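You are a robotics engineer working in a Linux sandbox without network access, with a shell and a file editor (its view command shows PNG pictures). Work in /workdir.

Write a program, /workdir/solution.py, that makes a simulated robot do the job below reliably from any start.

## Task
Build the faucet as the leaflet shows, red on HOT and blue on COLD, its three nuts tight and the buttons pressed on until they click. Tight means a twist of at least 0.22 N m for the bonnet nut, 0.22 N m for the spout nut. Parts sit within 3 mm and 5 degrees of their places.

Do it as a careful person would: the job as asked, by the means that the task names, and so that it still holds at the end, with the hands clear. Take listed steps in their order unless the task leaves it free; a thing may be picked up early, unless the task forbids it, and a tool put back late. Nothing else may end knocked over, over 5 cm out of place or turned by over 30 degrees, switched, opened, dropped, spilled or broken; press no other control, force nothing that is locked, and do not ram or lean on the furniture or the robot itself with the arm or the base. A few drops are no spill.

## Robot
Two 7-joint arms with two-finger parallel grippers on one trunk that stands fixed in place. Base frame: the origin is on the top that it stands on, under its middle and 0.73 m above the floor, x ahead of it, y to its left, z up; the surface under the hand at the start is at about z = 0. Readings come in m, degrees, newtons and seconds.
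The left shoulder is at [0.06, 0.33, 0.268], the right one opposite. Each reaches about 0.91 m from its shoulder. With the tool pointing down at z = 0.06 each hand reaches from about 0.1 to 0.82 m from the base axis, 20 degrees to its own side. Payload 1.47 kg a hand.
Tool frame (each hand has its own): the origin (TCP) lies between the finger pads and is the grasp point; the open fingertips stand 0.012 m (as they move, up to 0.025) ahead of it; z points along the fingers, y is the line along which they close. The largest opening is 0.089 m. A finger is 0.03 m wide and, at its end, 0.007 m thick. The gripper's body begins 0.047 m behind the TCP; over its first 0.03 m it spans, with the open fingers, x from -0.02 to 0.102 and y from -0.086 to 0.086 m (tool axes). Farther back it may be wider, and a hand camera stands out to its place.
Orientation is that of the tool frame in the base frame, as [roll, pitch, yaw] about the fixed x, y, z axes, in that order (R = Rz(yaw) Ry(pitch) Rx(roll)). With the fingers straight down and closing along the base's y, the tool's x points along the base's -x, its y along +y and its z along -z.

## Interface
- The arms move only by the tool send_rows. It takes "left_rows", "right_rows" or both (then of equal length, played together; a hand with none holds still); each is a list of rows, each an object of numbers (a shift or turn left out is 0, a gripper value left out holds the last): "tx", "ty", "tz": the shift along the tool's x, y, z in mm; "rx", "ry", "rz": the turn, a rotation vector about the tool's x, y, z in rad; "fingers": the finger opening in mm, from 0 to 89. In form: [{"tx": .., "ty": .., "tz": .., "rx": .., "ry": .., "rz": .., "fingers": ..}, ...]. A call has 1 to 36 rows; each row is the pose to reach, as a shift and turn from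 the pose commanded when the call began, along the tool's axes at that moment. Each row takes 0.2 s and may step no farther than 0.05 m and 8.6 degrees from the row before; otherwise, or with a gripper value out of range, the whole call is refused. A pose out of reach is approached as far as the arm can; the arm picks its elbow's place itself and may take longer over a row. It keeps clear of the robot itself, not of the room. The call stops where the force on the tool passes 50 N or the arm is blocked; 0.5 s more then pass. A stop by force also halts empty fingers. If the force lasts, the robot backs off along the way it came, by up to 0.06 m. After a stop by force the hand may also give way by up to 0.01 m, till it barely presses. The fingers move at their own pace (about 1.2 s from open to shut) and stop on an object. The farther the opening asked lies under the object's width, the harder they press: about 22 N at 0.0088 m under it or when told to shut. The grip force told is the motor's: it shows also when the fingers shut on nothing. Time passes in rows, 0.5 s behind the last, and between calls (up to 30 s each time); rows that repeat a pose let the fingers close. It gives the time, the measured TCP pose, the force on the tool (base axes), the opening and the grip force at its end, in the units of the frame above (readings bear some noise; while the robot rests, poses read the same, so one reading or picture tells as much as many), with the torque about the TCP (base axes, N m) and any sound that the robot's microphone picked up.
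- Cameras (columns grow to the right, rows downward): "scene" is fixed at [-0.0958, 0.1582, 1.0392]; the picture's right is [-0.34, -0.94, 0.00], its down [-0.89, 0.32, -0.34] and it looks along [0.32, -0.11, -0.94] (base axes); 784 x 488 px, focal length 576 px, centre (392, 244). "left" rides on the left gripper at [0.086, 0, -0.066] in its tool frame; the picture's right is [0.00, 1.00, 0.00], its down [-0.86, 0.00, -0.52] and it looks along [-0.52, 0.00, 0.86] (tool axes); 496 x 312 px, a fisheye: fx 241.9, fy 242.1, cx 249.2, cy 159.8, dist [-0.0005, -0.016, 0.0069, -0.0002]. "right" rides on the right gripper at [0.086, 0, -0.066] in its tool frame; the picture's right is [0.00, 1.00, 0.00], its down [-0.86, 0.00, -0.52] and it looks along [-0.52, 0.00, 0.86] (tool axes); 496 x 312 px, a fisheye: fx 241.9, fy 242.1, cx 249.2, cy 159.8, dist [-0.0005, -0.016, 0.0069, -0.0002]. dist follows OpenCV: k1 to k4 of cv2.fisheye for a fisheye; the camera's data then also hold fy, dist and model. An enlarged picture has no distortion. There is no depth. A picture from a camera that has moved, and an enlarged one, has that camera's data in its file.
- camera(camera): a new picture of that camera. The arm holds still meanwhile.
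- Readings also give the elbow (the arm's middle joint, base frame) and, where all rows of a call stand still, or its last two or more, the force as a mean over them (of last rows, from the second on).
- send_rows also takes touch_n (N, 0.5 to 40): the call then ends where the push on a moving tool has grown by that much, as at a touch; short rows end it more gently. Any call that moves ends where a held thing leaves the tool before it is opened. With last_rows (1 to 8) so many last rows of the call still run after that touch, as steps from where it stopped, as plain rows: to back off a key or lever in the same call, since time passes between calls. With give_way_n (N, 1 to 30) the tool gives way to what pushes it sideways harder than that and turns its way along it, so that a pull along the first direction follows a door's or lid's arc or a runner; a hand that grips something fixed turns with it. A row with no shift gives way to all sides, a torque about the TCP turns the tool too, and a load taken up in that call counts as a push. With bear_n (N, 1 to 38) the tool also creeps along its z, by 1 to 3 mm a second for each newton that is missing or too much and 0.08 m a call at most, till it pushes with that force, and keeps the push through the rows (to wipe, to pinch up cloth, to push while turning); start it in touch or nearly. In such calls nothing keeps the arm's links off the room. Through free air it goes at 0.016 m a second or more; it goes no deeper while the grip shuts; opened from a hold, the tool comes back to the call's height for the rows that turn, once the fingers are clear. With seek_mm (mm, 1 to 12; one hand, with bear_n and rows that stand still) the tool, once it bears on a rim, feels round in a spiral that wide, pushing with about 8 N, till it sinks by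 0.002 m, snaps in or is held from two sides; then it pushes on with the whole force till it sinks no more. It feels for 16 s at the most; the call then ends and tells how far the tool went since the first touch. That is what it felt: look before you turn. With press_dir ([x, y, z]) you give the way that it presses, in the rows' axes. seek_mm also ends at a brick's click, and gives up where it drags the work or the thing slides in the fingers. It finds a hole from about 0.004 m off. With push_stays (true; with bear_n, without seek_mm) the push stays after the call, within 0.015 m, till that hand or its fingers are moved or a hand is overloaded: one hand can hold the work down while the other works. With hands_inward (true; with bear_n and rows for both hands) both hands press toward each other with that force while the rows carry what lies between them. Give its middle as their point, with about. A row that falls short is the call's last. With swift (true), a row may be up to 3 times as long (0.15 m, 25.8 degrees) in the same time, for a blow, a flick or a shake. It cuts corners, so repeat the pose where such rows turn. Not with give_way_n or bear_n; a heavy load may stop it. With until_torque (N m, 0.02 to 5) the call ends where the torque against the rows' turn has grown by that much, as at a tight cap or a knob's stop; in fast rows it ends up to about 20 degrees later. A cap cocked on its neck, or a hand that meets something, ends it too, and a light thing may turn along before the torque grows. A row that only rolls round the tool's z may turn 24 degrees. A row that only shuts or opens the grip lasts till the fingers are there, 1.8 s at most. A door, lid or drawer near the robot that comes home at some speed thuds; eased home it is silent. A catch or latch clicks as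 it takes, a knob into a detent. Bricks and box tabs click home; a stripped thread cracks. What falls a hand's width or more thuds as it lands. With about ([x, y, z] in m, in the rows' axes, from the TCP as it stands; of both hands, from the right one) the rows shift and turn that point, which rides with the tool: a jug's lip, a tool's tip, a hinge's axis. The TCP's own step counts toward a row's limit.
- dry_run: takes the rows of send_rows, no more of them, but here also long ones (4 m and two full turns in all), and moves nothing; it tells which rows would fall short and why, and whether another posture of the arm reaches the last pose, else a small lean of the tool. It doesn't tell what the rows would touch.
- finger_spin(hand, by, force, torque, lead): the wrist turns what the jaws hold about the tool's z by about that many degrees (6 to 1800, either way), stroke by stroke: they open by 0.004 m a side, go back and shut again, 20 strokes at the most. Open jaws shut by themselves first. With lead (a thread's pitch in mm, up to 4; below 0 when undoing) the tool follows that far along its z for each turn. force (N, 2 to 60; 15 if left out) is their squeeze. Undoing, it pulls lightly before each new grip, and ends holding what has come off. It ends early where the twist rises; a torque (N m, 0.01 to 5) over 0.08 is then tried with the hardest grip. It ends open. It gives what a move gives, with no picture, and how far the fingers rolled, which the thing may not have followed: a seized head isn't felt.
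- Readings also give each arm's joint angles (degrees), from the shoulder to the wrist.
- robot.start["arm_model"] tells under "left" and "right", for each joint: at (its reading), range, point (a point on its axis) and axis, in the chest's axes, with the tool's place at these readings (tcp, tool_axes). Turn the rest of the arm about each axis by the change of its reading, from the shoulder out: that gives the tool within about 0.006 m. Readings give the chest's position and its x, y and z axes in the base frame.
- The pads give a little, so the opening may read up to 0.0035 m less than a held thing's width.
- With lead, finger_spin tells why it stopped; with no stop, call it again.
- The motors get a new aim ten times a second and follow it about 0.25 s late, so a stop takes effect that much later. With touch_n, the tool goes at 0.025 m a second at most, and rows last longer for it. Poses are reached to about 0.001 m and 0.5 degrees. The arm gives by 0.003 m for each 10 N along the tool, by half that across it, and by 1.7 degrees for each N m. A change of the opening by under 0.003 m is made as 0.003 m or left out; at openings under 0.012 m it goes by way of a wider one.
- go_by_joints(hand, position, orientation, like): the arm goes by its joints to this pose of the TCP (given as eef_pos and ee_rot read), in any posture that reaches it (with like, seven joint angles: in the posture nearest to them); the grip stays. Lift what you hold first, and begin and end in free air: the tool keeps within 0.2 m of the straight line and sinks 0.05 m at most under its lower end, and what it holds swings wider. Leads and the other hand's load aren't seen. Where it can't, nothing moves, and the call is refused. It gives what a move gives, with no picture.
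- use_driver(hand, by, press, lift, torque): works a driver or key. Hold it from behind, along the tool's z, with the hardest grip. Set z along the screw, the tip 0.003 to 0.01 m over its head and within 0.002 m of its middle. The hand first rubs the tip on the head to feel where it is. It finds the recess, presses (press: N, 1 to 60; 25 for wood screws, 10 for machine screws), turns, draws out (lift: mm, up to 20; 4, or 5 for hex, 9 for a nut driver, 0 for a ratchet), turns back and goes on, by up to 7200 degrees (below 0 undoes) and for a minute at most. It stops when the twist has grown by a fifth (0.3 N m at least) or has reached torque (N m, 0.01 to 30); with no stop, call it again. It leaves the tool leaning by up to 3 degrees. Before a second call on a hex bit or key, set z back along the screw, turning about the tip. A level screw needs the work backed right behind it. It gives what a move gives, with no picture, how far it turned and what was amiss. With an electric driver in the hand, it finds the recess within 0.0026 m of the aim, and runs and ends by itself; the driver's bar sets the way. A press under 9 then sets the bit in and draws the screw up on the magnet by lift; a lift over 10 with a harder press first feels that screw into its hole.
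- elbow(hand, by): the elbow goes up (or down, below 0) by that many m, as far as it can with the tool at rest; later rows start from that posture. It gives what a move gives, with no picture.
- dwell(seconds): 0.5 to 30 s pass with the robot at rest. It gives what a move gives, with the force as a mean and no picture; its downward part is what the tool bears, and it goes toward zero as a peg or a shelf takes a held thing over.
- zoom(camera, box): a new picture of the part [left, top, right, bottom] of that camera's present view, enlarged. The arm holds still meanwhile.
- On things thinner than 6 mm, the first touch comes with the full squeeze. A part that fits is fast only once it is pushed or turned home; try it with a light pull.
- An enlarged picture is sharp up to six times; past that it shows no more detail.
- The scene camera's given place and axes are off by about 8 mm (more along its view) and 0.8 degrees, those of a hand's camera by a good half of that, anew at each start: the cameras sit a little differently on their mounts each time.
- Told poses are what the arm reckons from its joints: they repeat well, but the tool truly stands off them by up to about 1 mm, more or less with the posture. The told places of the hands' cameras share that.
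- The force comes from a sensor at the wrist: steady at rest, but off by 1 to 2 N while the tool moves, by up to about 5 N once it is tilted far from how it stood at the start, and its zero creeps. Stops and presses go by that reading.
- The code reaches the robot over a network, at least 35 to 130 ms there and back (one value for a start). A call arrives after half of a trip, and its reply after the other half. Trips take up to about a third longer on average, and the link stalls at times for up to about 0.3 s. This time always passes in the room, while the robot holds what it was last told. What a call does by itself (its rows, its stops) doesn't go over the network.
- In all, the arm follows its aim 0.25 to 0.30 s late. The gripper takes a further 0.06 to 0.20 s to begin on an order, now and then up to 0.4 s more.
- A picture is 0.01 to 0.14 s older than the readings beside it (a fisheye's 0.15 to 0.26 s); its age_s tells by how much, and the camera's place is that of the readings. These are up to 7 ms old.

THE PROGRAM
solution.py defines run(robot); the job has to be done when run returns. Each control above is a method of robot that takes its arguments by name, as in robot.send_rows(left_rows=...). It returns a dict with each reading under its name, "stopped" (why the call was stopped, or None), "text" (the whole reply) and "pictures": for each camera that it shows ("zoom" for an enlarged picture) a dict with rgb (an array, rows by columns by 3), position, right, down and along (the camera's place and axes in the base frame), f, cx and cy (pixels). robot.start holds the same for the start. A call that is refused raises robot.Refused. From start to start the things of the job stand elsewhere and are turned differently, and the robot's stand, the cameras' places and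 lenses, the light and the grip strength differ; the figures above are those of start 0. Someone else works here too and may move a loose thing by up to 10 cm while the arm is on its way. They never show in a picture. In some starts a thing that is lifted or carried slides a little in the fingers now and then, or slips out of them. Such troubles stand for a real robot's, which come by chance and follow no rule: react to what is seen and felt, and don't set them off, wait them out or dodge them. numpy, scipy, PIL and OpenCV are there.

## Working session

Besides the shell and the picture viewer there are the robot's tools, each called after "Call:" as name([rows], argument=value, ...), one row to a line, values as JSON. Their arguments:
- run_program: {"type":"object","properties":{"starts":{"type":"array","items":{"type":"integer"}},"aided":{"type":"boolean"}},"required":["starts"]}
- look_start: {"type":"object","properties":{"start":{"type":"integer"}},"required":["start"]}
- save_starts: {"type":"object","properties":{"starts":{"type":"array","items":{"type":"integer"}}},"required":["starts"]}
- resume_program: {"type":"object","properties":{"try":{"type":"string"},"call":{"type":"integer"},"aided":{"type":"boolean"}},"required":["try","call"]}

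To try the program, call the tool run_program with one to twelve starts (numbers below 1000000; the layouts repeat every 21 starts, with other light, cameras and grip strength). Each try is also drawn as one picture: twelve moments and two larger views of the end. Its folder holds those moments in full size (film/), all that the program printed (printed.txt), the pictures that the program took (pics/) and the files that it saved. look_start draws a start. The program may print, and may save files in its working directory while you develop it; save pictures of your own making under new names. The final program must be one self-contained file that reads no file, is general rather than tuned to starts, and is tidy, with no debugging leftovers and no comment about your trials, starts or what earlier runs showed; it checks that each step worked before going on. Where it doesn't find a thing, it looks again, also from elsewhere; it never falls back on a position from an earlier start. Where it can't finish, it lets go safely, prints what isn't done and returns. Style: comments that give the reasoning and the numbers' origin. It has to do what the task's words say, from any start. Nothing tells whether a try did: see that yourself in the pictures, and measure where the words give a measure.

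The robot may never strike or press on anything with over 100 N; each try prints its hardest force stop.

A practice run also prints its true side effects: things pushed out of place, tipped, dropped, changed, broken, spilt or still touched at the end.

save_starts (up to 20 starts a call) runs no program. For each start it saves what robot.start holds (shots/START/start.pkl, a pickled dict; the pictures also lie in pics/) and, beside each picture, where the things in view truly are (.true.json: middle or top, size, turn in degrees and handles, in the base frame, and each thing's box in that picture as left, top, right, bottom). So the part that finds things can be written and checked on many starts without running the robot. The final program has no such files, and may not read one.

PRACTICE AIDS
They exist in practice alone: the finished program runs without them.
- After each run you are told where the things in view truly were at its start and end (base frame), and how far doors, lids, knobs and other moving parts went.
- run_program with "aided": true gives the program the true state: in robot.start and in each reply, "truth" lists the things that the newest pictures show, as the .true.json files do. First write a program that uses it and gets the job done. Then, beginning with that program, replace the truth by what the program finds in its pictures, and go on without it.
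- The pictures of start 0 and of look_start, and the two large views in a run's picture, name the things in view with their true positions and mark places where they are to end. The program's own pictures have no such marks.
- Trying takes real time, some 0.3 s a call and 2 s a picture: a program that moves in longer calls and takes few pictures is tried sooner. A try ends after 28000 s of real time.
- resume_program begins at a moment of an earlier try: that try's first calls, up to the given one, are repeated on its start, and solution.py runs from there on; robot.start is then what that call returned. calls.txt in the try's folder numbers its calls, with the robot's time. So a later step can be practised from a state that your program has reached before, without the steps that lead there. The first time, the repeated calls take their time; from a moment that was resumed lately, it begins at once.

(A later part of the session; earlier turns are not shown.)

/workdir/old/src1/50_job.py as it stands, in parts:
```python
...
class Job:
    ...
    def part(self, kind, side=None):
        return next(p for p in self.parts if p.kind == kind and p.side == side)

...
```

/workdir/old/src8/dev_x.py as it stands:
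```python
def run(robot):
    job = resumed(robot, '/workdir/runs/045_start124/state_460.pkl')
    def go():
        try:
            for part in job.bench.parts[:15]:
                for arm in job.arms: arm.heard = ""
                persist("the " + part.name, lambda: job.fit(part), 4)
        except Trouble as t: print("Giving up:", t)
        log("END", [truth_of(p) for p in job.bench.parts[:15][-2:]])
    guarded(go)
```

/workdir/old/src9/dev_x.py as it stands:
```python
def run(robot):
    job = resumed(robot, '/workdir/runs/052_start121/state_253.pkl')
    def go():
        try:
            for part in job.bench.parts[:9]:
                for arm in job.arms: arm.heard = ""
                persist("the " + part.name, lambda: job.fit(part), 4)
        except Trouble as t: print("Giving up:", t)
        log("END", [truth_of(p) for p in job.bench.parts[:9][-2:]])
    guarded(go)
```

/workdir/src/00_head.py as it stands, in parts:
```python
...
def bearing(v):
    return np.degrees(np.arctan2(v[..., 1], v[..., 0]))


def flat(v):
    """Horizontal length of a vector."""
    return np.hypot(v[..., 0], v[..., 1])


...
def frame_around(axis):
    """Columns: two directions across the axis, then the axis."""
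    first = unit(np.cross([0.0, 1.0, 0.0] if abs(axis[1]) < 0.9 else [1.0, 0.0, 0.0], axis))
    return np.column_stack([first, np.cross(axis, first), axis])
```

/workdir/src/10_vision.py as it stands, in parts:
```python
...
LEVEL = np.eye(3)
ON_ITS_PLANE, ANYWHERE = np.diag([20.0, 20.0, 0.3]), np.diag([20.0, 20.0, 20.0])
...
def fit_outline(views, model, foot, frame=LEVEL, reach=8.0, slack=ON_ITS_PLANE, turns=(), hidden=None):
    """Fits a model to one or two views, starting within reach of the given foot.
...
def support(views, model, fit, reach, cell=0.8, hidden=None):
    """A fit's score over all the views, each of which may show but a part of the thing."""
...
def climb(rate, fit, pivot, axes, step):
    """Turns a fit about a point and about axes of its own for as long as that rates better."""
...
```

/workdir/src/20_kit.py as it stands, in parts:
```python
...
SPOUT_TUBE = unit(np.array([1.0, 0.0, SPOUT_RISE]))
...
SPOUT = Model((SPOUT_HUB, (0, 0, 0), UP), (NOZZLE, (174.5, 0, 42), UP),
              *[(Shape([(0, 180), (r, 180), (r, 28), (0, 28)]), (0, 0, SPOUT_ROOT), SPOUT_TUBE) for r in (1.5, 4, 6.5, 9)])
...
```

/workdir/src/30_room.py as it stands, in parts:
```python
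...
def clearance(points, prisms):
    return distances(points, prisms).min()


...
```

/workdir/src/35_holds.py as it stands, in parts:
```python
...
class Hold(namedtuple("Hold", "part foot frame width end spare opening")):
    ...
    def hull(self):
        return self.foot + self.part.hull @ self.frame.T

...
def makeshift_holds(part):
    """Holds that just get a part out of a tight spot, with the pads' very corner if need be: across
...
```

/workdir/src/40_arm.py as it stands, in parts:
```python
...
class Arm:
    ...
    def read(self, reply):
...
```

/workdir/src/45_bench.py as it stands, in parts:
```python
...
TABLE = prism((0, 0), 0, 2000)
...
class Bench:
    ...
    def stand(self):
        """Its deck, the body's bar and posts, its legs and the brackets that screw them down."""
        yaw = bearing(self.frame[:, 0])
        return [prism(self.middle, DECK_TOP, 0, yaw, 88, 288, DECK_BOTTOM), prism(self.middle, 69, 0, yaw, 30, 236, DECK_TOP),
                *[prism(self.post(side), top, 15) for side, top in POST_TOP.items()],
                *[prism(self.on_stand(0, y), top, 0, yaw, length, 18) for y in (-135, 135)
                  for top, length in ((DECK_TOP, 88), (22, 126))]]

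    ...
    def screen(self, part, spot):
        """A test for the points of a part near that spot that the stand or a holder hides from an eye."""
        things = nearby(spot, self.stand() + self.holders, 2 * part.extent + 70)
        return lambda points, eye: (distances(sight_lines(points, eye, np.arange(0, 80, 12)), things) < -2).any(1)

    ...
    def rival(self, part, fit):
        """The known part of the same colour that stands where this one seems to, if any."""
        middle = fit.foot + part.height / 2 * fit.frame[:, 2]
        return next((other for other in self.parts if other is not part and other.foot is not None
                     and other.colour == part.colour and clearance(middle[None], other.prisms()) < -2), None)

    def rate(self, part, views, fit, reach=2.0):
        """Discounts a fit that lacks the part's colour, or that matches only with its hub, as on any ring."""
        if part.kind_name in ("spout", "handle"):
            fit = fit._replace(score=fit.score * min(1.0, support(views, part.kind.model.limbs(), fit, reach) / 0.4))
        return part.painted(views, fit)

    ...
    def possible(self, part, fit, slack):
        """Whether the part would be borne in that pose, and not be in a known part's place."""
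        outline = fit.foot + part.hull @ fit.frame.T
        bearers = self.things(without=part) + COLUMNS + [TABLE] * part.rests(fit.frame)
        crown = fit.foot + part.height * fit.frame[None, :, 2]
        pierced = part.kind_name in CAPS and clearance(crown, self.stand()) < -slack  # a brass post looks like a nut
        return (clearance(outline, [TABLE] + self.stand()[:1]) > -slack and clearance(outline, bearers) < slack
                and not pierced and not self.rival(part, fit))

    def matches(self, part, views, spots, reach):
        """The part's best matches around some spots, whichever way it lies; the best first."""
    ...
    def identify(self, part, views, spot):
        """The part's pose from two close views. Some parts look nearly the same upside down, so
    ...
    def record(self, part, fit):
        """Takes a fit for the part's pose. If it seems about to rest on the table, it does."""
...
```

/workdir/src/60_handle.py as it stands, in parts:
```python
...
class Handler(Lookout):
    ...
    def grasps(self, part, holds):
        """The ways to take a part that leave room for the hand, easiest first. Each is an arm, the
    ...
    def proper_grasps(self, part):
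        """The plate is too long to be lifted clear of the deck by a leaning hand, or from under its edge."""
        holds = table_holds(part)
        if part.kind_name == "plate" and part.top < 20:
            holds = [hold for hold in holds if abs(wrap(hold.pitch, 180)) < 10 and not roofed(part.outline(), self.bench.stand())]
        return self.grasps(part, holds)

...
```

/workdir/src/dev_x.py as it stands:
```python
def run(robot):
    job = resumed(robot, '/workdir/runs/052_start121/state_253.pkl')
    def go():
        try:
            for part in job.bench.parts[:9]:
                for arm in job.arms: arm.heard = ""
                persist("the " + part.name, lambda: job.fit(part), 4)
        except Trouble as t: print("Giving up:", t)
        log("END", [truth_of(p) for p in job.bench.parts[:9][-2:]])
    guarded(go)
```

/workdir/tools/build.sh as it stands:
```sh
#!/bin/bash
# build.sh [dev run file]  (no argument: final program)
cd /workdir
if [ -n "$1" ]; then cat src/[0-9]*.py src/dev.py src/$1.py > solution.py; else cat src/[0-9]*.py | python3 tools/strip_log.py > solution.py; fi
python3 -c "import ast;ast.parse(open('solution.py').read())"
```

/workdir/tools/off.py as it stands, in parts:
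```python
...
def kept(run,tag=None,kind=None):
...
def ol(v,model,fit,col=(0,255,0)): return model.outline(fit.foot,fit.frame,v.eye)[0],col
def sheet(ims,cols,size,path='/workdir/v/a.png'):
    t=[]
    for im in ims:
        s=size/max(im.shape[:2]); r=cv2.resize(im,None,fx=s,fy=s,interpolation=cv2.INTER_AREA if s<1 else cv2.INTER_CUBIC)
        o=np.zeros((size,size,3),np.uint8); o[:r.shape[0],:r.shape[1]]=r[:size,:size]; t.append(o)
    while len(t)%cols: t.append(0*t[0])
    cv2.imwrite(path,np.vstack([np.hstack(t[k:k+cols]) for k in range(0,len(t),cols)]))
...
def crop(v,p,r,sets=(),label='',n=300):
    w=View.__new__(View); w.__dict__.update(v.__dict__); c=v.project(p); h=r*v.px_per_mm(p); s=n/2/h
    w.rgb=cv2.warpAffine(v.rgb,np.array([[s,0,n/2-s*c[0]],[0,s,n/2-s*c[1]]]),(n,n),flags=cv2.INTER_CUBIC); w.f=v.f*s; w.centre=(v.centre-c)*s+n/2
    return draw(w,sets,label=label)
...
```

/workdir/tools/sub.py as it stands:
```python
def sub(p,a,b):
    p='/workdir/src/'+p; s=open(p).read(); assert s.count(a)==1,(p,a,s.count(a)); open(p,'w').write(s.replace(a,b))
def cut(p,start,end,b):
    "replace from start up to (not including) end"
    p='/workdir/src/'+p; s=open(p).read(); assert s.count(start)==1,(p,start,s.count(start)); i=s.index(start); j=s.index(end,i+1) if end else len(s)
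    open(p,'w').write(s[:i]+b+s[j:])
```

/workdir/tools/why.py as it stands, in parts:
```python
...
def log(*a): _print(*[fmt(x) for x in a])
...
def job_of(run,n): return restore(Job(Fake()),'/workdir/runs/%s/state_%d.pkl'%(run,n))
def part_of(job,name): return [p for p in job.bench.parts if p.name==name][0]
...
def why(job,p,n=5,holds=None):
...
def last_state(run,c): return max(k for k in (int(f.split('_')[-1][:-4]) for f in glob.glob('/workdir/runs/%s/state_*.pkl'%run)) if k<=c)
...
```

```bash
cd /workdir && cat src/10_vision.py | sed -n 1,400p
```

```text
# ---------------------------------------------------------------- pictures and outline fits

WOOD = np.array([160.0, 125.0, 83.0])  # the table's usual colour, by which each camera is balanced


class View:
    """An enlarged (distortion-free) picture, corrected for its camera's mount and colour cast."""

    def __init__(self, picture, mount, gains):
        u, _, vt = np.linalg.svd([picture["right"], picture["down"], picture["along"]])
        self.told = u @ vt, 1000 * np.array(picture["position"])
        self.rgb = picture["rgb"]
        self.f = picture["f"]
        self.centre = np.array([picture["cx"], picture["cy"]]) - 0.5  # as an array index
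        self.fields = {}
        self.correct(mount, gains)

    def correct(self, mount, gains):
        self.axes, self.eye = mounted(self.told, mount)
        self.gains = gains

    def project(self, points):
        q = (points - self.eye) @ self.axes.T
        return q[..., :2] / np.maximum(q[..., 2:], 1.0) * self.f + self.centre

    def ray(self, pixel):
        return unit(np.append((pixel - self.centre) / self.f, 1.0) @ self.axes)

    def px_per_mm(self, point):
        return self.f / max((point - self.eye) @ self.axes[2], 1.0)

    def inside(self, pixels, border=2):
        size = np.array(self.rgb.shape[1::-1])
        return np.all((pixels >= border) & (pixels < size - 1 - border), axis=-1)

    def trace(self, points, tangents):
        """Pixels of outline points, and the outline's normal at each."""
        pixels = self.project(points)
        along = unit(self.project(points + 0.1 * tangents) - pixels + 1e-12)
        return pixels, np.stack([along[..., 1], -along[..., 0]], -1)

    def colours(self, points):
        pixels = self.project(points)
        return sample(self.rgb, pixels)[self.inside(pixels)] if len(points) else np.zeros((0, 3))

    def share(self, colour, points):
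        """The share of the points that show this colour. The limits lie about halfway from the
        wood's colour to each paint's."""
        raw = self.colours(points)
        r, g, b = (raw * self.gains).T
        glare = raw[:, 0] > 240  # red saturates first, so that brass turns pale yellow
        grey = (g > 0.72 * r) & (g < 1.15 * r) & (b > np.where(r < 85, 0.6, 0.67) * r) & (b < 1.15 * g)
        match = {"red": (g < 0.6 * r) & (b > 0.45 * g) & (b < 1.3 * g), "blue": (b > r) & (g > 0.75 * r) & (b > g),
                 "black": grey & (r < 85), "white": grey & (r > 100), "chrome": grey,
                 "brass": (b < np.where(glare, 0.85, 0.57) * g) & (g > 0.66 * r) & (g < 1.15 * r)}[colour]
        return match.sum() / max(len(points), 1)

    def fine_edges(self):
        if "fine" not in self.fields:
            gx, gy = gradients(self.rgb, 1.1)
            self.fields["fine"] = gx, gy, edge_field(gx, gy, 0.015)
        return self.fields["fine"]

    def coarse_edges(self, point, cell):
        """The edge field in cells of about that many mm at the point, and its scale."""
        scale = min(1.0, 2.0 ** (round(-2 * np.log2(cell * self.px_per_mm(point))) / 2))
        if scale not in self.fields:
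            small = cv2.resize(self.rgb, None, fx=scale, fy=scale, interpolation=cv2.INTER_AREA)
            self.fields[scale] = edge_field(*gradients(small, 0.8), 0.04)
        return self.fields[scale], scale

    def busy(self, point, radius, cell):
        """Whether there are clear edges near the point, which bare wood does not have."""
        field, scale = self.coarse_edges(point, cell)
        half = int(radius * self.px_per_mm(point) * scale)
        left, top = np.maximum(self.project(point) * scale - half, 0).astype(int)
        return np.sum(flat(field[top:top + 2 * half, left:left + 2 * half]) > 0.6) > 25

    def news(self, before):
        """The pixels that show something that an earlier view from about the same place did not."""
        size = self.rgb.shape[1::-1]
        corners = np.float32([[0, 0], [1, 0], [1, 1], [0, 1]]) * size
        rays = np.array([self.ray(corner) for corner in corners])
        on_table = self.eye - rays * self.eye[2] / rays[:, 2:]
        warp = cv2.getPerspectiveTransform(np.float32(before.project(on_table)), np.float32(corners))
        old = cv2.warpPerspective(before.rgb, warp, size, borderMode=cv2.BORDER_REPLICATE)
        new, old = (cv2.GaussianBlur(np.log(np.float32(rgb) + 20), (0, 0), 1.0) for rgb in (self.rgb, old))
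        # The arms' shadows differ, but they are wide and soft, and dim all colours alike.
        shade = cv2.medianBlur(np.uint8(np.clip(128 + 100 * (new - old).mean(2), 0, 255)), 81)
        new -= (shade[..., None] - 128.0) / 100
        near = np.ones((7, 7))  # the two views may be 3 px apart
        differs = np.maximum(new - cv2.dilate(old, near), cv2.erode(old, near) - new).max(2) > 0.15
        # Where a thing was taken away, the picture differs too, but has no clear edges.
        edges = flat(edge_field(*gradients(self.rgb, 1.0), 0.08)) > 0.3
        return np.uint8(differs) & cv2.dilate(np.uint8(edges), near)


def mounted(told, mount):
    """Camera axes and place; mount is a shift and a rotation vector in the camera's axes."""
    axes, eye = told
    return turn(mount[3:]).T @ axes, eye + mount[:3] @ axes


def sample(image, pixels):
    grid = np.float32(pixels).reshape(-1, pixels.shape[-2], 2)
    values = cv2.remap(image, grid, None, cv2.INTER_LINEAR, borderMode=cv2.BORDER_REPLICATE)
    return values.reshape(pixels.shape[:-1] + image.shape[2:])


def gradients(rgb, blur):
    """Gradients of log colour, so that an edge counts alike in shade and in glare."""
    image = cv2.GaussianBlur(np.log(np.float32(rgb) + 20), (0, 0), blur)
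    return cv2.Sobel(image, -1, 1, 0) / 8, cv2.Sobel(image, -1, 0, 1) / 8


def edge_field(gx, gy, floor):
    """Cosine and sine of twice the edge direction, fading out below the floor's contrast.

    Summed along an outline this gives near 1 for true edges and near 0 for clutter, whichever
    side is brighter. That matters for chrome, whose look changes with every viewpoint."""
    xx, yy, xy = (gx * gx).sum(-1), (gy * gy).sum(-1), (gx * gy).sum(-1)
    return np.stack([xx - yy, 2 * xy], -1) / (xx + yy + floor ** 2)[..., None]


def doubled(normals):
    x, y = normals[..., 0], normals[..., 1]
    return np.stack([x * x - y * y, 2 * x * y], -1)


def votes(normals):
    """What each point of an outline counts, 1 on average. No direction counts for much over a third,
    so that a few long lines in the background do not pass for a part."""
    sectors = np.int32(bearing(normals) // 30) % 6
    weights = 1 / np.maximum(np.bincount(sectors)[sectors], len(normals) / 3)
    return weights / weights.mean()


class Shape:
    """A turned piece: its half section as (radius, height over the foot), and the corners of
    that section that show as sharp rims."""

    GRID = 10  # cells per mm of the section's raster
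    SIGHT = np.r_[np.arange(0.5, 4, 0.3), np.arange(4, 70, 1.0)]  # steps along a line of sight

    def __init__(self, section, rims=()):
        section = np.array(section, float)
        self.radius, self.height = section.max(0)
        self.bottom = section[:, 1].min()
        cells = np.int32((section - [0, self.bottom]) * self.GRID)
        self.solid = np.zeros(cells.max(0)[::-1] + 1, np.uint8)
        cv2.fillPoly(self.solid, [cells], 1)
        self.rims, self.tangents = np.zeros((2, 0, 3))
        for radius, z in section[list(rims)]:
            angles = np.linspace(0, 360, int(np.clip(5 * radius, 32, 80)), endpoint=False)
            self.rims = np.vstack([self.rims, radius * heading(angles) + z * UP])
            self.tangents = np.vstack([self.tangents, heading(angles + 90)])
        stretches = list(zip(section, np.roll(section, -1, 0)))
        # The section runs over the top outward, so a falling upright stretch is an outer wall.
        self.walls = [(a[0], b[1], a[1]) for a, b in stretches if a[0] == b[0] and a[1] - b[1] > 3.5]
        around = heading(np.arange(0, 360, 20.0))
        self.skin = np.vstack([radius * around + z * UP for a, b in stretches if np.hypot(*(b - a)) > 2.5
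                               for radius, z in np.linspace(a, b, int(np.hypot(*(b - a)) / 50) * 3 + 3)[1:-1] if radius])

    def silhouettes(self, eye):
        """Points along the outer walls where the line of sight grazes them."""
        lines = [np.zeros((0, 3))]
        for radius, low, high in self.walls:
            if flat(eye) > 1.5 * radius:
                heights = np.linspace(low + 1, high - 1, int(np.clip((high - low) * 0.8, 3, 30)))
                for side in (-1, 1):
                    angle = bearing(eye) + side * np.degrees(np.arccos(radius / flat(eye)))
                    lines.append((radius + 0.01) * heading(angle) + heights[:, None] * UP)
        return np.vstack(lines)

    def shows(self, points, eye):
        """Which points the piece itself does not hide from the eye."""
        sight = sight_lines(points, eye, self.SIGHT)
        cells = [(sight[..., 2] - self.bottom) * self.GRID, flat(sight) * self.GRID + 1.5]
        return ~ndimage.map_coordinates(self.solid, cells, order=0).any(1)


class Model:
    """A rigid thing: turned pieces, each as (shape, foot, axis), and straight edges (from, to).
    If it has an underside, those edges show from below instead."""

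    def __init__(self, *pieces, edges=(), underside=()):
        def sampled(lines):
            return [(points, 0 * points + unit(b - a)) for a, b in np.array(lines, float).reshape(-1, 2, 3)
                    for points in [np.linspace(a, b, int(np.linalg.norm(b - a) / 2.5))]]

        self.pieces = [(shape, np.array(foot, float), frame_around(unit(np.array(axis, float))))
                       for shape, foot, axis in pieces]
        self.edges, self.underside = sampled(edges), sampled(underside or edges)

    @classmethod
    def turned(cls, section, rims):
        return cls((Shape(section, rims), (0, 0, 0), UP))

    def hub(self):
        """Its first piece, which is round about its axis."""
        return Model((self.pieces[0][0], (0, 0, 0), UP))

    def limbs(self):
        """All but its first piece."""
        limbs = copy(self)
        limbs.pieces = self.pieces[1:]
        return limbs

    def in_sight(self, foot, frame, eye):
        for shape, place, axes in self.pieces:
            place, axes = foot + frame @ place, frame @ axes
            yield shape, place, axes, (eye - place) @ axes

    def outline(self, foot, frame, eye):
        """Points and tangents of the edges that show from the eye."""
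        edges = self.edges if (eye - foot) @ frame[:, 2] > 0 else self.underside
        lines = [(foot + points @ frame.T, tangents @ frame.T) for points, tangents in edges]
        for shape, place, axes, own_eye in self.in_sight(foot, frame, eye):
            walls = shape.silhouettes(own_eye)
            points, tangents = np.vstack([shape.rims, walls]), np.vstack([shape.tangents, 0 * walls + UP])
            seen = shape.shows(points, own_eye)
            lines.append((place + points[seen] @ axes.T, tangents[seen] @ axes.T))
        return [np.vstack(column) for column in zip(*lines)]

    def surface(self, foot, frame, eye):
        """Points on the faces that show from the eye."""
        return np.vstack([place + shape.skin[shape.shows(shape.skin, own_eye)] @ axes.T
                          for shape, place, axes, own_eye in self.in_sight(foot, frame, eye)])


# foot is a model's origin, and the columns of frame are its axes. A score near 1 means that the
# picture has an edge all along the outline; chance gives less than 0.3.
Fit = namedtuple("Fit", "score foot frame")
LEVEL = np.eye(3)
ON_ITS_PLANE, ANYWHERE = np.diag([20.0, 20.0, 0.3]), np.diag([20.0, 20.0, 20.0])


def by_score(fit):
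    return fit.score


def ranked(fits):
    return sorted(fits, key=by_score, reverse=True)


def best_shift(view, points, tangents, reach, cell):
    """The shift in pixels, up to reach mm, that lays an outline best on the edges, and its score."""
    middle = points.mean(0)
    field, scale = view.coarse_edges(middle, cell)
    pixels, normals = view.trace(points, tangents)
    span = int(min(reach * view.px_per_mm(middle) * scale, 300)) + 1
    near = view.inside(pixels, -span / scale)
    if not near.any():
        return np.zeros(2), 0.0
    cells = np.round((pixels[near] + 0.5) * scale - 0.5).astype(int)
    corner, size = cells.min(0), np.ptp(cells, axis=0) + 1
    kernel = np.zeros((size[1], size[0], 2), np.float32)
    np.add.at(kernel, tuple((cells - corner).T[::-1]), (votes(normals)[:, None] * doubled(normals))[near])
    patch = cv2.warpAffine(field, np.column_stack([np.eye(2), span - corner]), (size + 2 * span).tolist())
    _, total, _, place = cv2.minMaxLoc(cv2.matchTemplate(patch, kernel, cv2.TM_CCORR))
    return (np.array(place) - span) / scale, total / len(points)


def shift_onto(view, points, tangents, reach, cell, slack=ON_ITS_PLANE, start=0.0):
    """best_shift as a move in space: of all moves that look the same, the one the slack favours."""
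    middle = points.mean(0)
    shift, score = best_shift(view, points, tangents, reach, cell)
    ray, stiffness = view.ray(view.project(middle) + shift), np.linalg.inv(slack)
    along, offset = ray @ stiffness, (view.eye - middle + start) @ stiffness
    return view.eye - middle - ray * (offset @ along) / (along @ along), score


def nearest_edges(gx, gy, pixels, normals, window):
    """Offsets along the normals to the strongest nearby edges, and whether there are any."""
    offsets = np.arange(-window, window + 0.1, 0.5)
    line = pixels[:, None] + offsets[:, None] * normals[:, None]
    nx, ny = normals[:, None, :1], normals[:, None, 1:]
    strength = np.linalg.norm(sample(gx, line) * nx + sample(gy, line) * ny, axis=-1)
    peak = np.zeros(strength.shape, bool)
    peak[:, 1:-1] = (strength[:, 1:-1] > strength[:, :-2]) & (strength[:, 1:-1] >= strength[:, 2:])
    merit = peak * np.minimum(strength, 0.05) * np.exp(-(offsets / window) ** 2)
    best = np.clip(merit.argmax(1), 1, len(offsets) - 2)
    before, top, after = (strength[np.arange(len(best)), best + k] for k in (-1, 0, 1))
    vertex = 0.25 * (before - after) / np.minimum(before - 2 * top + after, -1e-9)
    return offsets[best] + np.clip(vertex, -0.25, 0.25), merit.max(1) > 0.008


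def fit_outline(views, model, foot, frame=LEVEL, reach=8.0, slack=ON_ITS_PLANE, turns=(), hidden=None):
    """Fits a model to one or two views, starting within reach of the given foot.

    The rows of slack are how far the foot may be off in three directions; turns are the axes about
    which the thing may be turned; hidden tells which points something else covers from an eye."""
    def visible(view):
        points, tangents = model.outline(foot, frame, view.eye)
        keep = view.inside(view.project(points), -10) & ~(hidden(points, view.eye) if hidden else np.False_)
        return points[keep], tangents[keep], len(points)

    expected, freedom = foot, slack
    for view in views:
        start = foot
        for span in (reach, min(reach, 2.0)):
            points, tangents, _ = visible(view)
            if len(points) < 10:
                return Fit(0.0, foot, frame)
            foot = foot + shift_onto(view, points, tangents, span, 0.4, freedom, foot - start)[0]
        # One view leaves the distance open, and the next one settles it.
        freedom = frame_around(unit(points.mean(0) - view.eye)).T * [[0.5], [0.5], [20]]
    # Edge errors hang together along a rim, so each point counts as good to only 1.5 px.
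    prior = 1.5 * block_diag(np.linalg.inv(slack).T, np.eye(len(turns)) / 20)
    for window in (2.5, 1.8, 1.2) * (reach > 5 and len(turns) > 1) + (0.7, 0.55, 0.4, 0.3, 0.25):
        middle, terms, scores = points.mean(0), [], []
        for view in views:
            points, tangents, whole = visible(view)
            if len(points) < 10:
                return Fit(0.0, foot, frame)
            pixels, normals = view.trace(points, tangents)
            width = np.clip(round(window * view.px_per_mm(middle)), 2, 20)
            gx, gy, field = view.fine_edges()
            offsets, found = nearest_edges(gx, gy, pixels, normals, width)
            motions = list(np.eye(3)) + [np.radians(np.cross(axis, points - middle)) for axis in turns]
            slopes = [((view.project(points + 0.1 * m) - pixels) * normals).sum(1) * 10 for m in motions]
            terms.append([np.column_stack(slopes), offsets, found & view.inside(pixels), 0 * offsets + 0.35 * width])
            agreement = (sample(field, pixels) * doubled(normals)).sum(1) @ (votes(normals) * view.inside(pixels))
            # A few points at the picture's border can match by chance, so they count as half the outline.
            scores.append(agreement / max(len(points), whole / 2))
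        jacobian, offsets, found, spread = map(np.concatenate, zip(*terms))
        pull = prior.T @ prior @ np.r_[expected - foot, np.zeros(len(turns))]
        step = np.zeros(len(prior))
        for _ in range(4):
            weight = found / (1 + ((offsets - jacobian @ step) / spread) ** 2)
            step = np.linalg.solve(jacobian.T * weight @ jacobian + prior.T @ prior,
                                   jacobian.T @ (weight * offsets) + pull)
        tip = turn(np.radians(step[3:] @ np.reshape(turns, (-1, 3))))
        foot, frame = middle + tip @ (foot - middle) + step[:3], tip @ frame
    return Fit(float(np.mean(scores)), foot, frame)


def try_stances(view, model, stances, spot, reach, cell):
    """A model's best match around a spot in each stance: a frame, and the foot's place over the spot."""
    return [Fit(score, spot + offset + move, frame) for frame, offset in stances
            for move, score in [shift_onto(view, *model.outline(spot + offset, frame, view.eye), reach, cell)]]


def scan(views, model, stances, spots, reach, cell=0.8):
    """The best match of any stance, for each spot and view."""
    matches = []
    frame, offset = stances[0]
    middles = spots + np.median(model.outline(offset, frame, 1000 * UP)[0][:, 2]) * UP
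    for view in views:
        near = view.inside(view.project(middles), -reach * view.px_per_mm(middles[0]) / 2)
        matches += [(max(try_stances(view, model, stances, spot, reach, cell), key=by_score), view)
                    for spot, middle in zip(spots[near], middles[near]) if view.busy(middle, reach + 10, cell)]
    return matches


def distinct(matches, apart, count):
    """The best matches that lie apart from one another."""
    kept = []
    for match in sorted(matches, key=lambda match: -match[0].score):
        if len(kept) < count and all(flat(match[0].foot - other[0].foot) > apart for other in kept):
            kept.append(match)
    return kept


def support(views, model, fit, reach, cell=0.8, hidden=None):
    """A fit's score over all the views, each of which may show but a part of the thing."""
    shares, total = 0.0, 0.0
    for view in views:
        points, tangents = model.outline(fit.foot, fit.frame, view.eye)
        inside = view.inside(view.project(points))
        seen = inside & ~hidden(points, view.eye) if hidden else inside
        if seen.sum() > 25:
            shares += inside.mean()
            total += seen.mean() * best_shift(view, points[seen], tangents[seen], reach, cell)[1]
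    return total / max(shares, 1.0)


def climb(rate, fit, pivot, axes, step):
    """Turns a fit about a point and about axes of its own for as long as that rates better."""
    fit = fit._replace(score=rate(fit))
    point = fit.foot + fit.frame @ pivot
    while step > 2:
        frames = [fit.frame @ turn(np.radians(angle) * axis) for axis in axes for angle in (-step, step)]
        best = max((Fit(rate(Fit(0, foot, frame)), foot, frame) for frame in frames for foot in [point - frame @ pivot]),
                   key=by_score)
        fit, step = (best, step) if best.score > fit.score + 0.003 else (fit, step / 2)
    return fit


def grid(xs, ys, spacing):
    """Spots on the table that cover those ranges."""
    x, y = np.meshgrid(*[np.arange(low, high + spacing / 2, spacing) for low, high in (xs, ys)])
    return np.column_stack([x.ravel(), y.ravel(), 0 * x.ravel()])
```

```bash
cd /workdir && cat > /tmp/t2.py <<'E'
exec(open('/workdir/tools/why.py').read())
ims=[]
def d(f): return (f.score,f.foot+f.frame@p.centre,f.frame[2]*10,bearing(f.frame@SPOUT_TUBE))
r,c,mid=(('053_start132',523,(282,-21,0)),('053_start128',573,(289,27,0)))[int(sys.argv[1])]
job=job_of(r,last_state(r,c+1)); p=part_of(job,'spout'); b=job.bench; spot=np.array(mid,float)
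K=kept(r,'wide','spout'); pairs=[K[k:k+2] for k in range(0,len(K),2)]
pairs=sorted(pairs,key=lambda P:flat(P[0][3][0]-spot))[:2]
log(r,P if 0 else '',pairs[0][0][3][1], b.middle)
for P in pairs:
    V=[k[2] for k in P]; hidden=b.screen(p,spot)
    M=b.matches(p,V,[spot],35); log('match',[d(m) for m in M[:2]])
    f=M[0]; ims+=[crop(v,f.foot+f.frame@p.centre,130,[ol(v,SPOUT,f)],n=500) for v in V]
    g=climb(lambda fit: support(V, SPOUT, fit, 14, p.cell, hidden), f, p.centre, frame_around(SPOUT_TUBE).T, 16); log('  climb',d(g))
    for s in (f,g):
      for reach in (14,4):
        h=fit_outline(V,SPOUT,s.foot,s.frame,reach,ANYWHERE,LEVEL,hidden); o=h.foot+p.hull@h.frame.T
        log('  refine',reach,d(h),'rate',b.rate(p,V,h).score,'poss',b.possible(p,h,6),clearance(o,[TABLE]),clearance(o,b.stand()[:1]))
    ims+=[crop(v,h.foot+h.frame@p.centre,130,[ol(v,SPOUT,h)],n=500) for v in V]
sheet(ims,4,380)
E
sed -i 's/sheet(ims,4,380)/sheet(ims,4,380); os.rename("v\/a.png","v\/a%s.png"%sys.argv[1])/' /tmp/t2.py; sed -i 's/^r,c,mid=.*\[int(sys.argv\[1\])\]/&/' /tmp/t2.py
(python3 /tmp/t2.py 0 > /tmp/o0.txt 2>&1 &) ; sleep 8; python3 /tmp/t2.py 1; sleep 2; cat /tmp/o0.txt
```

```text
053_start128  (([277.  18.  55.] -18.00 -11.00 103)) [361.2 -48.8   0. ]
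match ((0.44 [270.6  18.7  59.3] [-4.  -8.7 -2.8] 166.21) (0.43 [272.9  22.8  59.3] [-4.  -8.7 -2.8] 163.64))
  climb (0.51 [270.6  18.7  59.3] [-5.  -8.4 -2. ] 166.32)
  refine 14 (0.50 [273.8  18.8  58.5] [-4.3 -8.7 -2.3] 166.23) rate 0.50 poss True -1.67 5.55
  refine 4 (0.49 [273.6  19.1  59. ] [-4.1 -8.8 -2.5] 165.99) rate 0.49 poss True -0.50 5.89
  refine 14 (0.59 [276.   19.3  55.2] [-4.8 -8.5 -2.1] 165.82) rate 0.55 poss False -8.88 3.56
  refine 4 (0.59 [276.   19.3  55.2] [-4.8 -8.5 -2.1] 165.82) rate 0.55 poss False -8.87 3.57
match ((0.35 [277.5  19.2  59.3] [-4.  -8.7 -2.8] 163.64) (0.34 [280.9  15.6  59.3] [-4.  -8.7 -2.8] 166.21))
  climb (0.46 [277.5  19.2  59.3] [-4.9 -8.5 -2.2] 168.47)
  refine 14 (0.38 [282.3  16.9  50.5] [-4.2 -8.6 -2.9] 163.61) rate 0.30 poss False -10.81 -1.41
  refine 4 (0.34 [282.2  20.3  64.7] [-3.8 -8.7 -3.1] 163.40) rate 0.26 poss True 5.99 6.96
  refine 14 (0.49 [278.   16.9  53.6] [-4.9 -8.5 -2.1] 168.05) rate 0.41 poss False -11.19 2.27
  refine 4 (0.46 [279.5  16.5  55. ] [-4.7 -8.5 -2.4] 168.04) rate 0.39 poss False -9.72 3.23
053_start132  (([281. -18.  55.] -19.00 26.00 104)) [360.  -50.8   0. ]
match ((0.17 [280.1 -15.6  59.3] [-4.  -8.7 -2.8] -160.36) (0.13 [276.3 -21.8  59.3] [-4.  -8.7 -2.8] -157.79))
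  climb (0.42 [280.1 -15.6  59.3] [-4.5 -8.4 -3.1] -160.91)
  refine 14 (0.43 [277.9 -18.   59.2] [-4.  -8.7 -2.7] -160.10) rate 0.11 poss True -0.10 3.79
  refine 4 (0.43 [277.9 -17.9  59.2] [-4.  -8.7 -2.7] -160.16) rate 0.11 poss True -0.06 3.78
  refine 14 (0.51 [281.  -16.9  53.3] [-4.7 -8.4 -2.7] -160.00) rate 0.23 poss False -12.39 0.75
  refine 4 (0.51 [281.  -16.8  53.4] [-4.7 -8.4 -2.8] -160.06) rate 0.23 poss False -12.31 0.78
match ((0.32 [272.9 -14.2  59.3] [-4.  -8.7 -2.8] -160.36) (0.32 [282.  -19.3  59.7] [ 4.7 -8.8  0.3] 12.05))
  climb (0.39 [272.9 -14.2  59.3] [-3.5 -8.5 -3.9] -160.36)
  refine 14 (0.42 [278.1 -17.1  58.1] [-4.1 -8.7 -2.6] -160.54) rate 0.42 poss True -1.98 3.04
  refine 4 (0.41 [277.4 -17.2  58.1] [-4.1 -8.7 -2.7] -160.53) rate 0.40 poss True -2.02 3.10
  refine 14 (0.35 [283.2 -18.7  66.2] [-3.6 -8.6 -3.7] -160.37) rate 0.31 poss True 7.36 5.84
  refine 4 (0.36 [277.6 -18.3  55.6] [-3.7 -8.5 -3.8] -159.85) rate 0.36 poss True -4.87 1.46
```

View /workdir/v/a1.png

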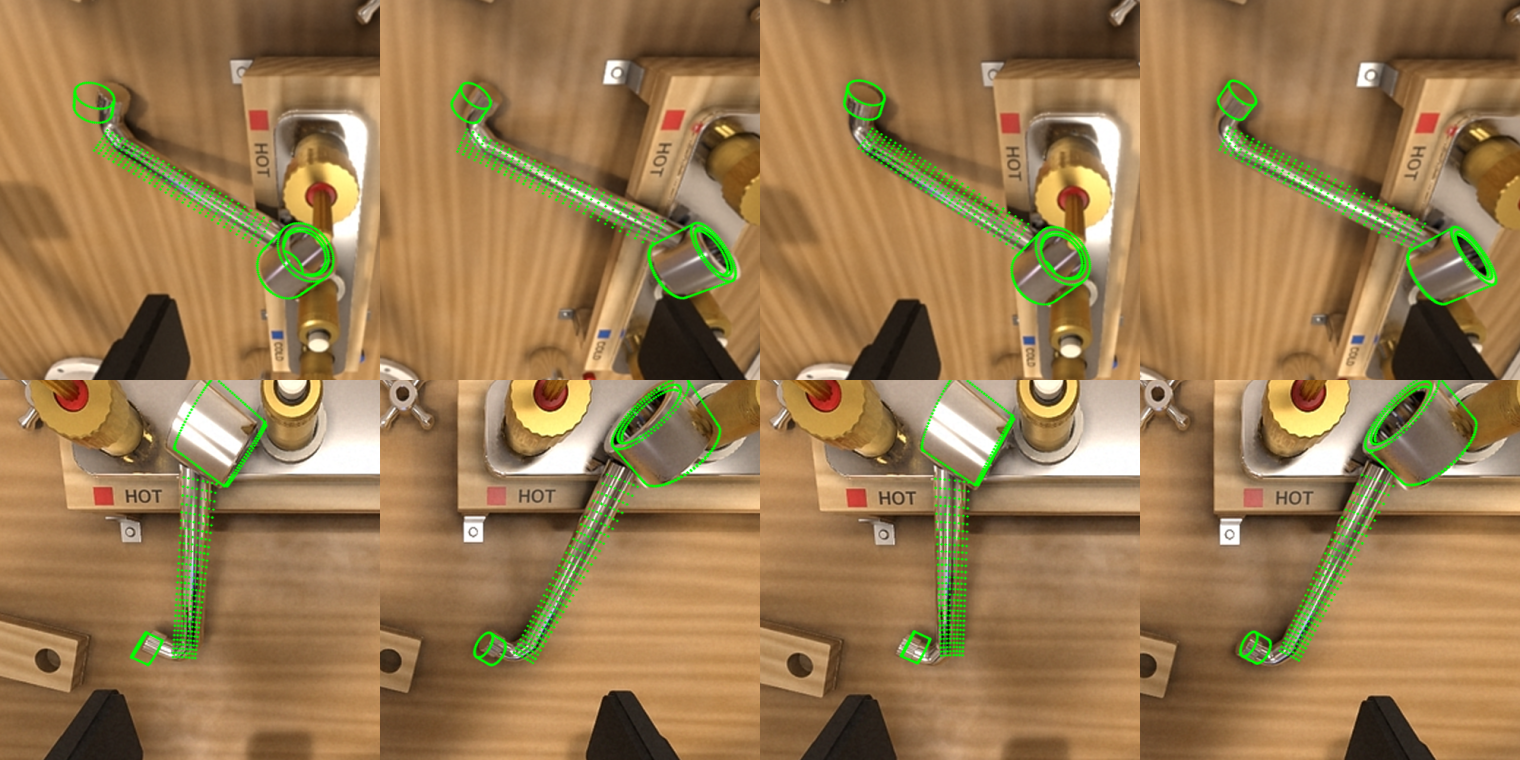

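```bash
cd /workdir && python3 - <<'E'
exec(open('tools/sub.py').read())
sub('45_bench.py','''        return (clearance(outline, [TABLE] + self.stand()[:1]) > -slack and clearance(outline, bearers) < slack
                and not pierced and not self.rival(part, fit))''','''        sunk = -clearance(outline, [TABLE] + self.stand()[:1]) - 8 * (part.kind_name == "spout")  # its bend is rounded off
        return sunk < slack and clearance(outline, bearers) < slack and not pierced and not self.rival(part, fit)''')
E
tools/build.sh dev_run; cat src/35_holds.py; cat tools/rs.sh; cat > /tmp/t3.py <<'E'
exec(open('/workdir/tools/why.py').read())
r,c,mid=(('053_start132',523,(282,-21,0)),('053_start128',573,(289,27,0)))[int(sys.argv[1])]
job=job_of(r,last_state(r,c+1)); p=part_of(job,'spout'); b=job.bench; spot=np.array(mid,float)
K=kept(r,'wide','spout'); pairs=[K[k:k+2] for k in range(0,len(K),2)]
pairs=sorted(pairs,key=lambda P:flat(P[0][3][0]-spot))[:2]; best=None
for P in pairs:
    V=[k[2] for k in P]; t=time.time()
    f=b.identify(p,V,spot); log('   identify',f.score,f.foot+f.frame@p.centre,f.frame[2]*10,time.time()-t)
    best=max(best or f,f,key=by_score)
b.record(p,best)
for name,W in (('proper',job.proper_grasps(p)),('makeshift',job.grasps(p,makeshift_holds(p)))):
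    log(name,len(W),[(a.name,ps[1],h.end,h.ready,h.awkward) for a,ps,h in W[:3]])
E
(python3 /tmp/t3.py 0 > /tmp/o0.txt 2>&1 &) ; python3 /tmp/t3.py 1; sleep 4; cat /tmp/o0.txt; grep ===== runs/053_start128/log.txt | grep -n spout | head -5;  grep ===== runs/053_start132/log.txt | grep -n spout | head -5
```

```text
# ---------------------------------------------------------------- ways to hold a part

MOST_LEAN = 41  # of a hand on the table or at a post, before its knuckles come down on what lies there
FINGER_PLAY = 12.0  # how much wider than a part the jaws open for it


class Hold(namedtuple("Hold", "part foot frame width end spare opening")):
    """A part's pose in tool axes, the end that the jaws cover (None if the hold only serves to move
    the part), how far the fingers could draw back and still hold it, and their gap on the way to it."""

    @classmethod
    def at(cls, part, axes, point, pad, width, end, spare):
        """From the tool's axes and a point, both in the part's own axes, and that point's place on
        the pads: (aside, back from the tips)."""
        foot = [pad[0], 0, fingertip(width) - pad[1]] - point @ axes
        return cls(part, foot, axes.T, width, end, spare, width + FINGER_PLAY)

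    @property
    def pitch(self):
        """The angle between the fingers and the part's axis, at the end that they cover."""
        return angle_between(self.frame[:, 2], UP if self.end == FOOT else -UP)

    @property
    def ready(self):
        """Whether the hand can fit the part as it holds it."""
        return self.end == TOP and self.pitch < MOST_LEAN

    @property
    def awkward(self):
        """Whether the part had better be put down and taken anew. A seal creeps from under the corner of
        the pads, and then goes into its bore askew."""
        return self.end is None or self.part.kind_name == "seal" and self.ready and self.pitch > 28

    def tool(self, foot, frame):
        """The tool's pose with the part in that pose."""
        axes = frame @ self.frame.T
        return Pose.of(foot - axes @ self.foot, axes)

    def hull(self):
        return self.foot + self.part.hull @ self.frame.T

    def approach(self, pose):
        """Back from the tool's pose on the part, until the tips are 8 mm short of it."""
        points = self.hull()
        return pose.back(fingertip(self.width) + 8 - points[abs(points[:, 0]) < 30, 2].min())


def grip_angles(part):
    """Bearings of the camera's side around the part's axis at which the jaws find it square."""
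    return {"plate": (0, 180), "handle": range(0, 360, 45)}.get(part.kind_name, range(0, 360, 15))


def end_hold(part, end, angle, pitch, cover=None):
    """A hold on one end: along the axis at pitch 0, and from the side at 90. The camera then is at
    that end too, out of the other hand's way."""
    kind, sideways = part.kind, abs(pitch) > MOST_LEAN
    width = 56 if part.kind_name == "handle" and angle % 90 == 0 else kind.widths[end]  # on two knobs, not four
    cover = cover or (kind.share if sideways or end == FOOT else part.height - kind.tips)
    if sideways:  # the fingers' edge crosses the axis, and their tips go 10 mm past it
        cover -= 15 * abs(np.cos(np.radians(pitch)))
        pad, spare = (-15, 10), 7.5 if cover > 3.5 else -1
    else:  # a leaning hand takes the part near the low corner of its pads, which reaches deepest
        cover -= 5 * abs(np.sin(np.radians(pitch)))
        pad, spare = (np.clip(-pitch / 2, -8, 8), 0), cover - 3.5
    axes = (DOWNWARD if end == FOOT else LEVEL) @ Pose(None, angle, pitch).axes
    return Hold.at(part, axes, (cover if end == FOOT else part.height - cover) * UP, pad, width, end, spare)


def tube_hold(part, distance, pitch, end=TOP, roll=0, angle=180):
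    """The spout swivels in the pads unless they are on its tube within 21 mm of its balance point,
    91 mm from the hub. For fitting, the hand comes from above with its camera over the hub."""
    axes = turn(np.radians(roll) * SPOUT_TUBE) @ Pose(None, angle, pitch).axes
    return Hold.at(part, axes, SPOUT_ROOT * UP + distance * SPOUT_TUBE / SPOUT_TUBE[0], (0, 12), 18, end, 8)


def table_holds(part):
    """The holds that a hand from above may get on a part as it lies."""
    leans, down = range(-40, 41, 8), -UP @ part.frame
    if part.kind_name == "spout":  # from the side, the hand leaves room for the other one
        holds = [tube_hold(part, CAMERA_PLACE[0], lean) for lean in leans]
        holds += [tube_hold(part, 109, lean + 24, FOOT, roll, 0) for roll in (-105, -90, 90, 105) for lean in leans]
    else:
        holds = []
        for end, angle in product((TOP, FOOT), grip_angles(part)):
            x, y, z = end_hold(part, end, angle, 0).frame @ down
            plumb = np.degrees(np.arctan2(x, z)) * (z < 0.99)  # the pitch at which the hand is most upright
            holds += [end_hold(part, end, angle, plumb + lean) for lean in leans if -MOST_LEAN < plumb + lean < 100]
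    return [hold for hold in holds
            if abs(hold.frame[1] @ down) < 0.45 and angle_between(hold.frame[2], down) < MOST_LEAN]


def makeshift_holds(part):
    """Holds that just get a part out of a tight spot, with the pads' very corner if need be: across
    it, or end to end if it lies. Each is given by the jaws' bearing, a point and the width there."""
    if part.kind_name == "plate":
        return []
    if part.kind_name == "spout":
        holds = [tube_hold(part, distance, lean, None, roll, angle) for distance in (72, 91, 110)
                 for roll in range(0, 360, 12) for angle in (0, 180) for lean in range(-48, 49, 16)]
        return [hold for hold in holds if angle_between(hold.frame[2], -UP @ part.frame) < 55]
    level, top, widths = at_height(part.axis, 0), (part.height - 2) * UP, part.kind.widths
    if flat(level) < 0.2:
        end = TOP if part.axis[2] > 0 else FOOT
        grips = [(part.yaw + angle, 3 * UP if end == FOOT else top - UP, end_hold(part, end, angle, 0).width)
                 for angle in grip_angles(part)]
    else:
        across = (2 * UP, widths[FOOT]), (min(part.height / 2, 17) * UP, widths[FOOT]), (top, widths[TOP])
        grips = [(bearing(level) + side, point, width) for side in (90, -90) for point, width in across]
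        if part.height * flat(level) + widths[FOOT] * abs(part.axis[2]) < part.height + 8:  # the jaws will level it
            grips += [(bearing(level) + side, part.centre + widths[TOP] / 4 * part.frame[2], part.height) for side in (0, 180)]
    holds = []
    for (jaws, point, width), lean in product(grips, range(-64, 65, 8)):
        axes = part.frame.T @ Pose(None, jaws + 90, lean).axes
        holds += [Hold.at(part, axes, point, (aside, 10), width, None, 9.5)
                  for aside in (-11, -4, 0, 4, 11) if aside * lean <= 0]
    return holds


def next_holds(hold):
    """The holds with which the other hand can take a part over: on its free end, and with the jaws
    crossed, so that each pair squares what the other cannot."""
    part = hold.part
    if part.kind_name == "spout":
        return [tube_hold(part, 72, lean) for lean in (-16, -24)]
    jaws = bearing(hold.frame[1] * [1, 1 if hold.end == FOOT else -1, 1])
    angles = grip_angles(part) if part.kind_name == "plate" else (round(jaws), round(jaws) + 180)
    return [end_hold(part, TOP if hold.end == FOOT else FOOT, angle, 0) for angle in angles]
#!/bin/bash
# rs.sh run state last_part_index [attempts]: builds a program that carries on from that state up to a part
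cat > /workdir/src/dev_x.py <<F
def run(robot):
    job = resumed(robot, '/workdir/runs/$1/state_$2.pkl')
    def go():
        try:
            for part in job.bench.parts[:$3]:
                for arm in job.arms: arm.heard = ""
                persist("the " + part.name, lambda: job.fit(part), ${4:-4})
        except Trouble as t: print("Giving up:", t)
        log("END", [truth_of(p) for p in job.bench.parts[:$3][-2:]])
    guarded(go)
F
/workdir/tools/build.sh dev_x
   identify 0.55 [276.   19.1  55.1] [-4.8 -8.5 -2.1] 21.96
   identify 0.42 [278.   17.   53.5] [-4.9 -8.5 -2.1] 22.20
proper 6 ((left ([250.7  24.3  53.2] 165.89 -7.13 -0.33) 1 False False) (right ([252.4  23.8  53.3] 165.91 0.87 -0.33) 1 False False) (left ([247.3  25.1  52.3] 165.84 -23.13 -0.34) 1 False False))
makeshift 8 ((left ([250.1  25.7  52.6] -16.93 7.24 -4.80) None False True) (left ([249.5  23.3  52.6] 168.71 -7.27 -5.46) None False True) (right ([250.1  25.7  52.6] -16.93 7.24 -4.80) None False True))
   identify 0.23 [281.1 -16.9  53.4] [-4.7 -8.4 -2.8] 13.73
   identify 0.31 [283.2 -18.7  66.2] [-3.6 -8.6 -3.7] 13.45
proper 6 ((left ([260.4 -30.9  65.2] -154.61 -4.49 -11.37) 1 False False) (left ([263.7 -29.3  65. ] -153.02 11.30 -11.43) 1 False False) (left ([255.9 -29.2  64.7] -161.04 -19.94 1.86) 1 False False))
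makeshift 14 ((left ([275.4 -21.6  74.7] 17.37 4.02 -4.47) None False True) (left ([258.2 -27.7  64.9] -162.63 -4.02 4.47) None False True) (right ([258.2 -27.7  64.9] 17.37 4.02 -4.47) None False True))
17:[562 1125s] ===== spout cpu 218.38
18:[574 1150s] ===== spout cpu 219.64
19:[808 2148s] ===== spout cpu 1779.75
20:[1046 3131s] ===== spout cpu 3321.00
14:[507 1033s] ===== spout cpu 212.74
15:[524 1066s] ===== spout cpu 214.25
16:[764 2117s] ===== spout cpu 1993.45
17:[989 3170s] ===== spout cpu 3774.84
```

```bash
cd /workdir && tools/rs.sh 053_start128 574 11 3 && sed -i "s#'/workdir/runs/053_start128/state_574.pkl'#'/workdir/runs/053_start128/state_574.pkl' if robot.start['clock'] > 1110 else '/workdir/runs/053_start132/state_524.pkl'#" src/dev_x.py && tools/build.sh dev_x && tail -12 solution.py && sed -n 574,575p runs/053_start128/calls.txt | cut -c1-150;  sed -n 524,525p runs/053_start132/calls.txt | cut -c1-150
```

```text
        job.withdraw()
    guarded(go)
def run(robot):
    job = resumed(robot, '/workdir/runs/053_start128/state_574.pkl' if robot.start['clock'] > 1110 else '/workdir/runs/053_start132/state_524.pkl')
    def go():
        try:
            for part in job.bench.parts[:11]:
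                for arm in job.arms: arm.heard = ""
                persist("the " + part.name, lambda: job.fit(part), 3)
        except Trouble as t: print("Giving up:", t)
        log("END", [truth_of(p) for p in job.bench.parts[:11][-2:]])
    guarded(go)
574 1150.2 s dwell
575 1150.3 s dry_run
524 1066.1 s dwell
525 1066.9 s dry_run
```

Call:
resume_program(try="053_start132", call=524, aided=true)

```text
start 132: the program ran to its end; ended at 2368 s after 337 calls; force stops 0; side effects: none; picture: runs/054_start132/film.png
truly, at the start (base frame, m): cover plate middle [0.21, -0.071, 0.007], turned -117.0 degrees; valve seal middle [0.25, -0.239, 0.007], turned -106.0 degrees; hot cartridge middle [0.185, 0.166, 0.037], turned -120.0 degrees; valve shroud middle [0.34, -0.247, 0.025], turned -116.0 degrees; cross handle middle [0.459, 0.16, 0.008], turned -89.0 degrees; valve seal middle [0.206, -0.228, 0.007], turned -112.0 degrees; cold cartridge middle [0.236, 0.252, 0.037], turned -120.0 degrees; valve shroud middle [0.336, -0.36, 0.025], turned -72.0 degrees; cross handle middle [0.487, 0.251, 0.008], turned -22.0 degrees; spray diverter middle [0.211, 0.209, 0.022], turned -120.0 degrees; bearing ring middle [0.461, -0.372, 0.004], turned -100.0 degrees; swivel spout middle [0.37, 0.384, 0.056], turned -90.0 degrees; bonnet nut middle [0.319, 0.167, 0.009], turned -104.0 degrees; hot button middle [0.484, -0.288, 0.006], turned -96.0 degrees; bonnet nut middle [0.311, 0.265, 0.009], turned -82.0 degrees; cold button middle [0.483, -0.229, 0.006], turned -114.0 degrees
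truly, at the end (base frame, m): cover plate middle [0.36, -0.049, 0.07], turned 90.0 degrees; valve seal middle [0.36, 0.052, 0.08], turned -62.0 degrees; hot cartridge middle [0.36, 0.052, 0.119], turned -110.0 degrees; valve shroud middle [0.36, 0.052, 0.102], turned -11.0 degrees; cross handle middle [0.459, 0.16, 0.008], turned -89.0 degrees; valve seal middle [0.361, -0.152, 0.08], turned -116.0 degrees; cold cartridge middle [0.36, -0.152, 0.119], turned -155.0 degrees; valve shroud middle [0.336, -0.36, 0.025], turned -72.0 degrees; cross handle middle [0.487, 0.251, 0.008], turned -22.0 degrees; spray diverter middle [0.36, -0.051, 0.116], turned -126.0 degrees; bearing ring middle [0.36, -0.05, 0.081], turned 25.0 degrees; swivel spout middle [0.276, -0.052, 0.124], turned -89.0 degrees; bonnet nut middle [0.36, -0.152, 0.109], turned -149.0 degrees; hot button middle [0.484, -0.288, 0.006], turned -96.0 degrees; bonnet nut middle [0.36, 0.052, 0.109], turned 153.0 degrees; cold button middle [0.483, -0.229, 0.006], turned -114.0 degrees
```

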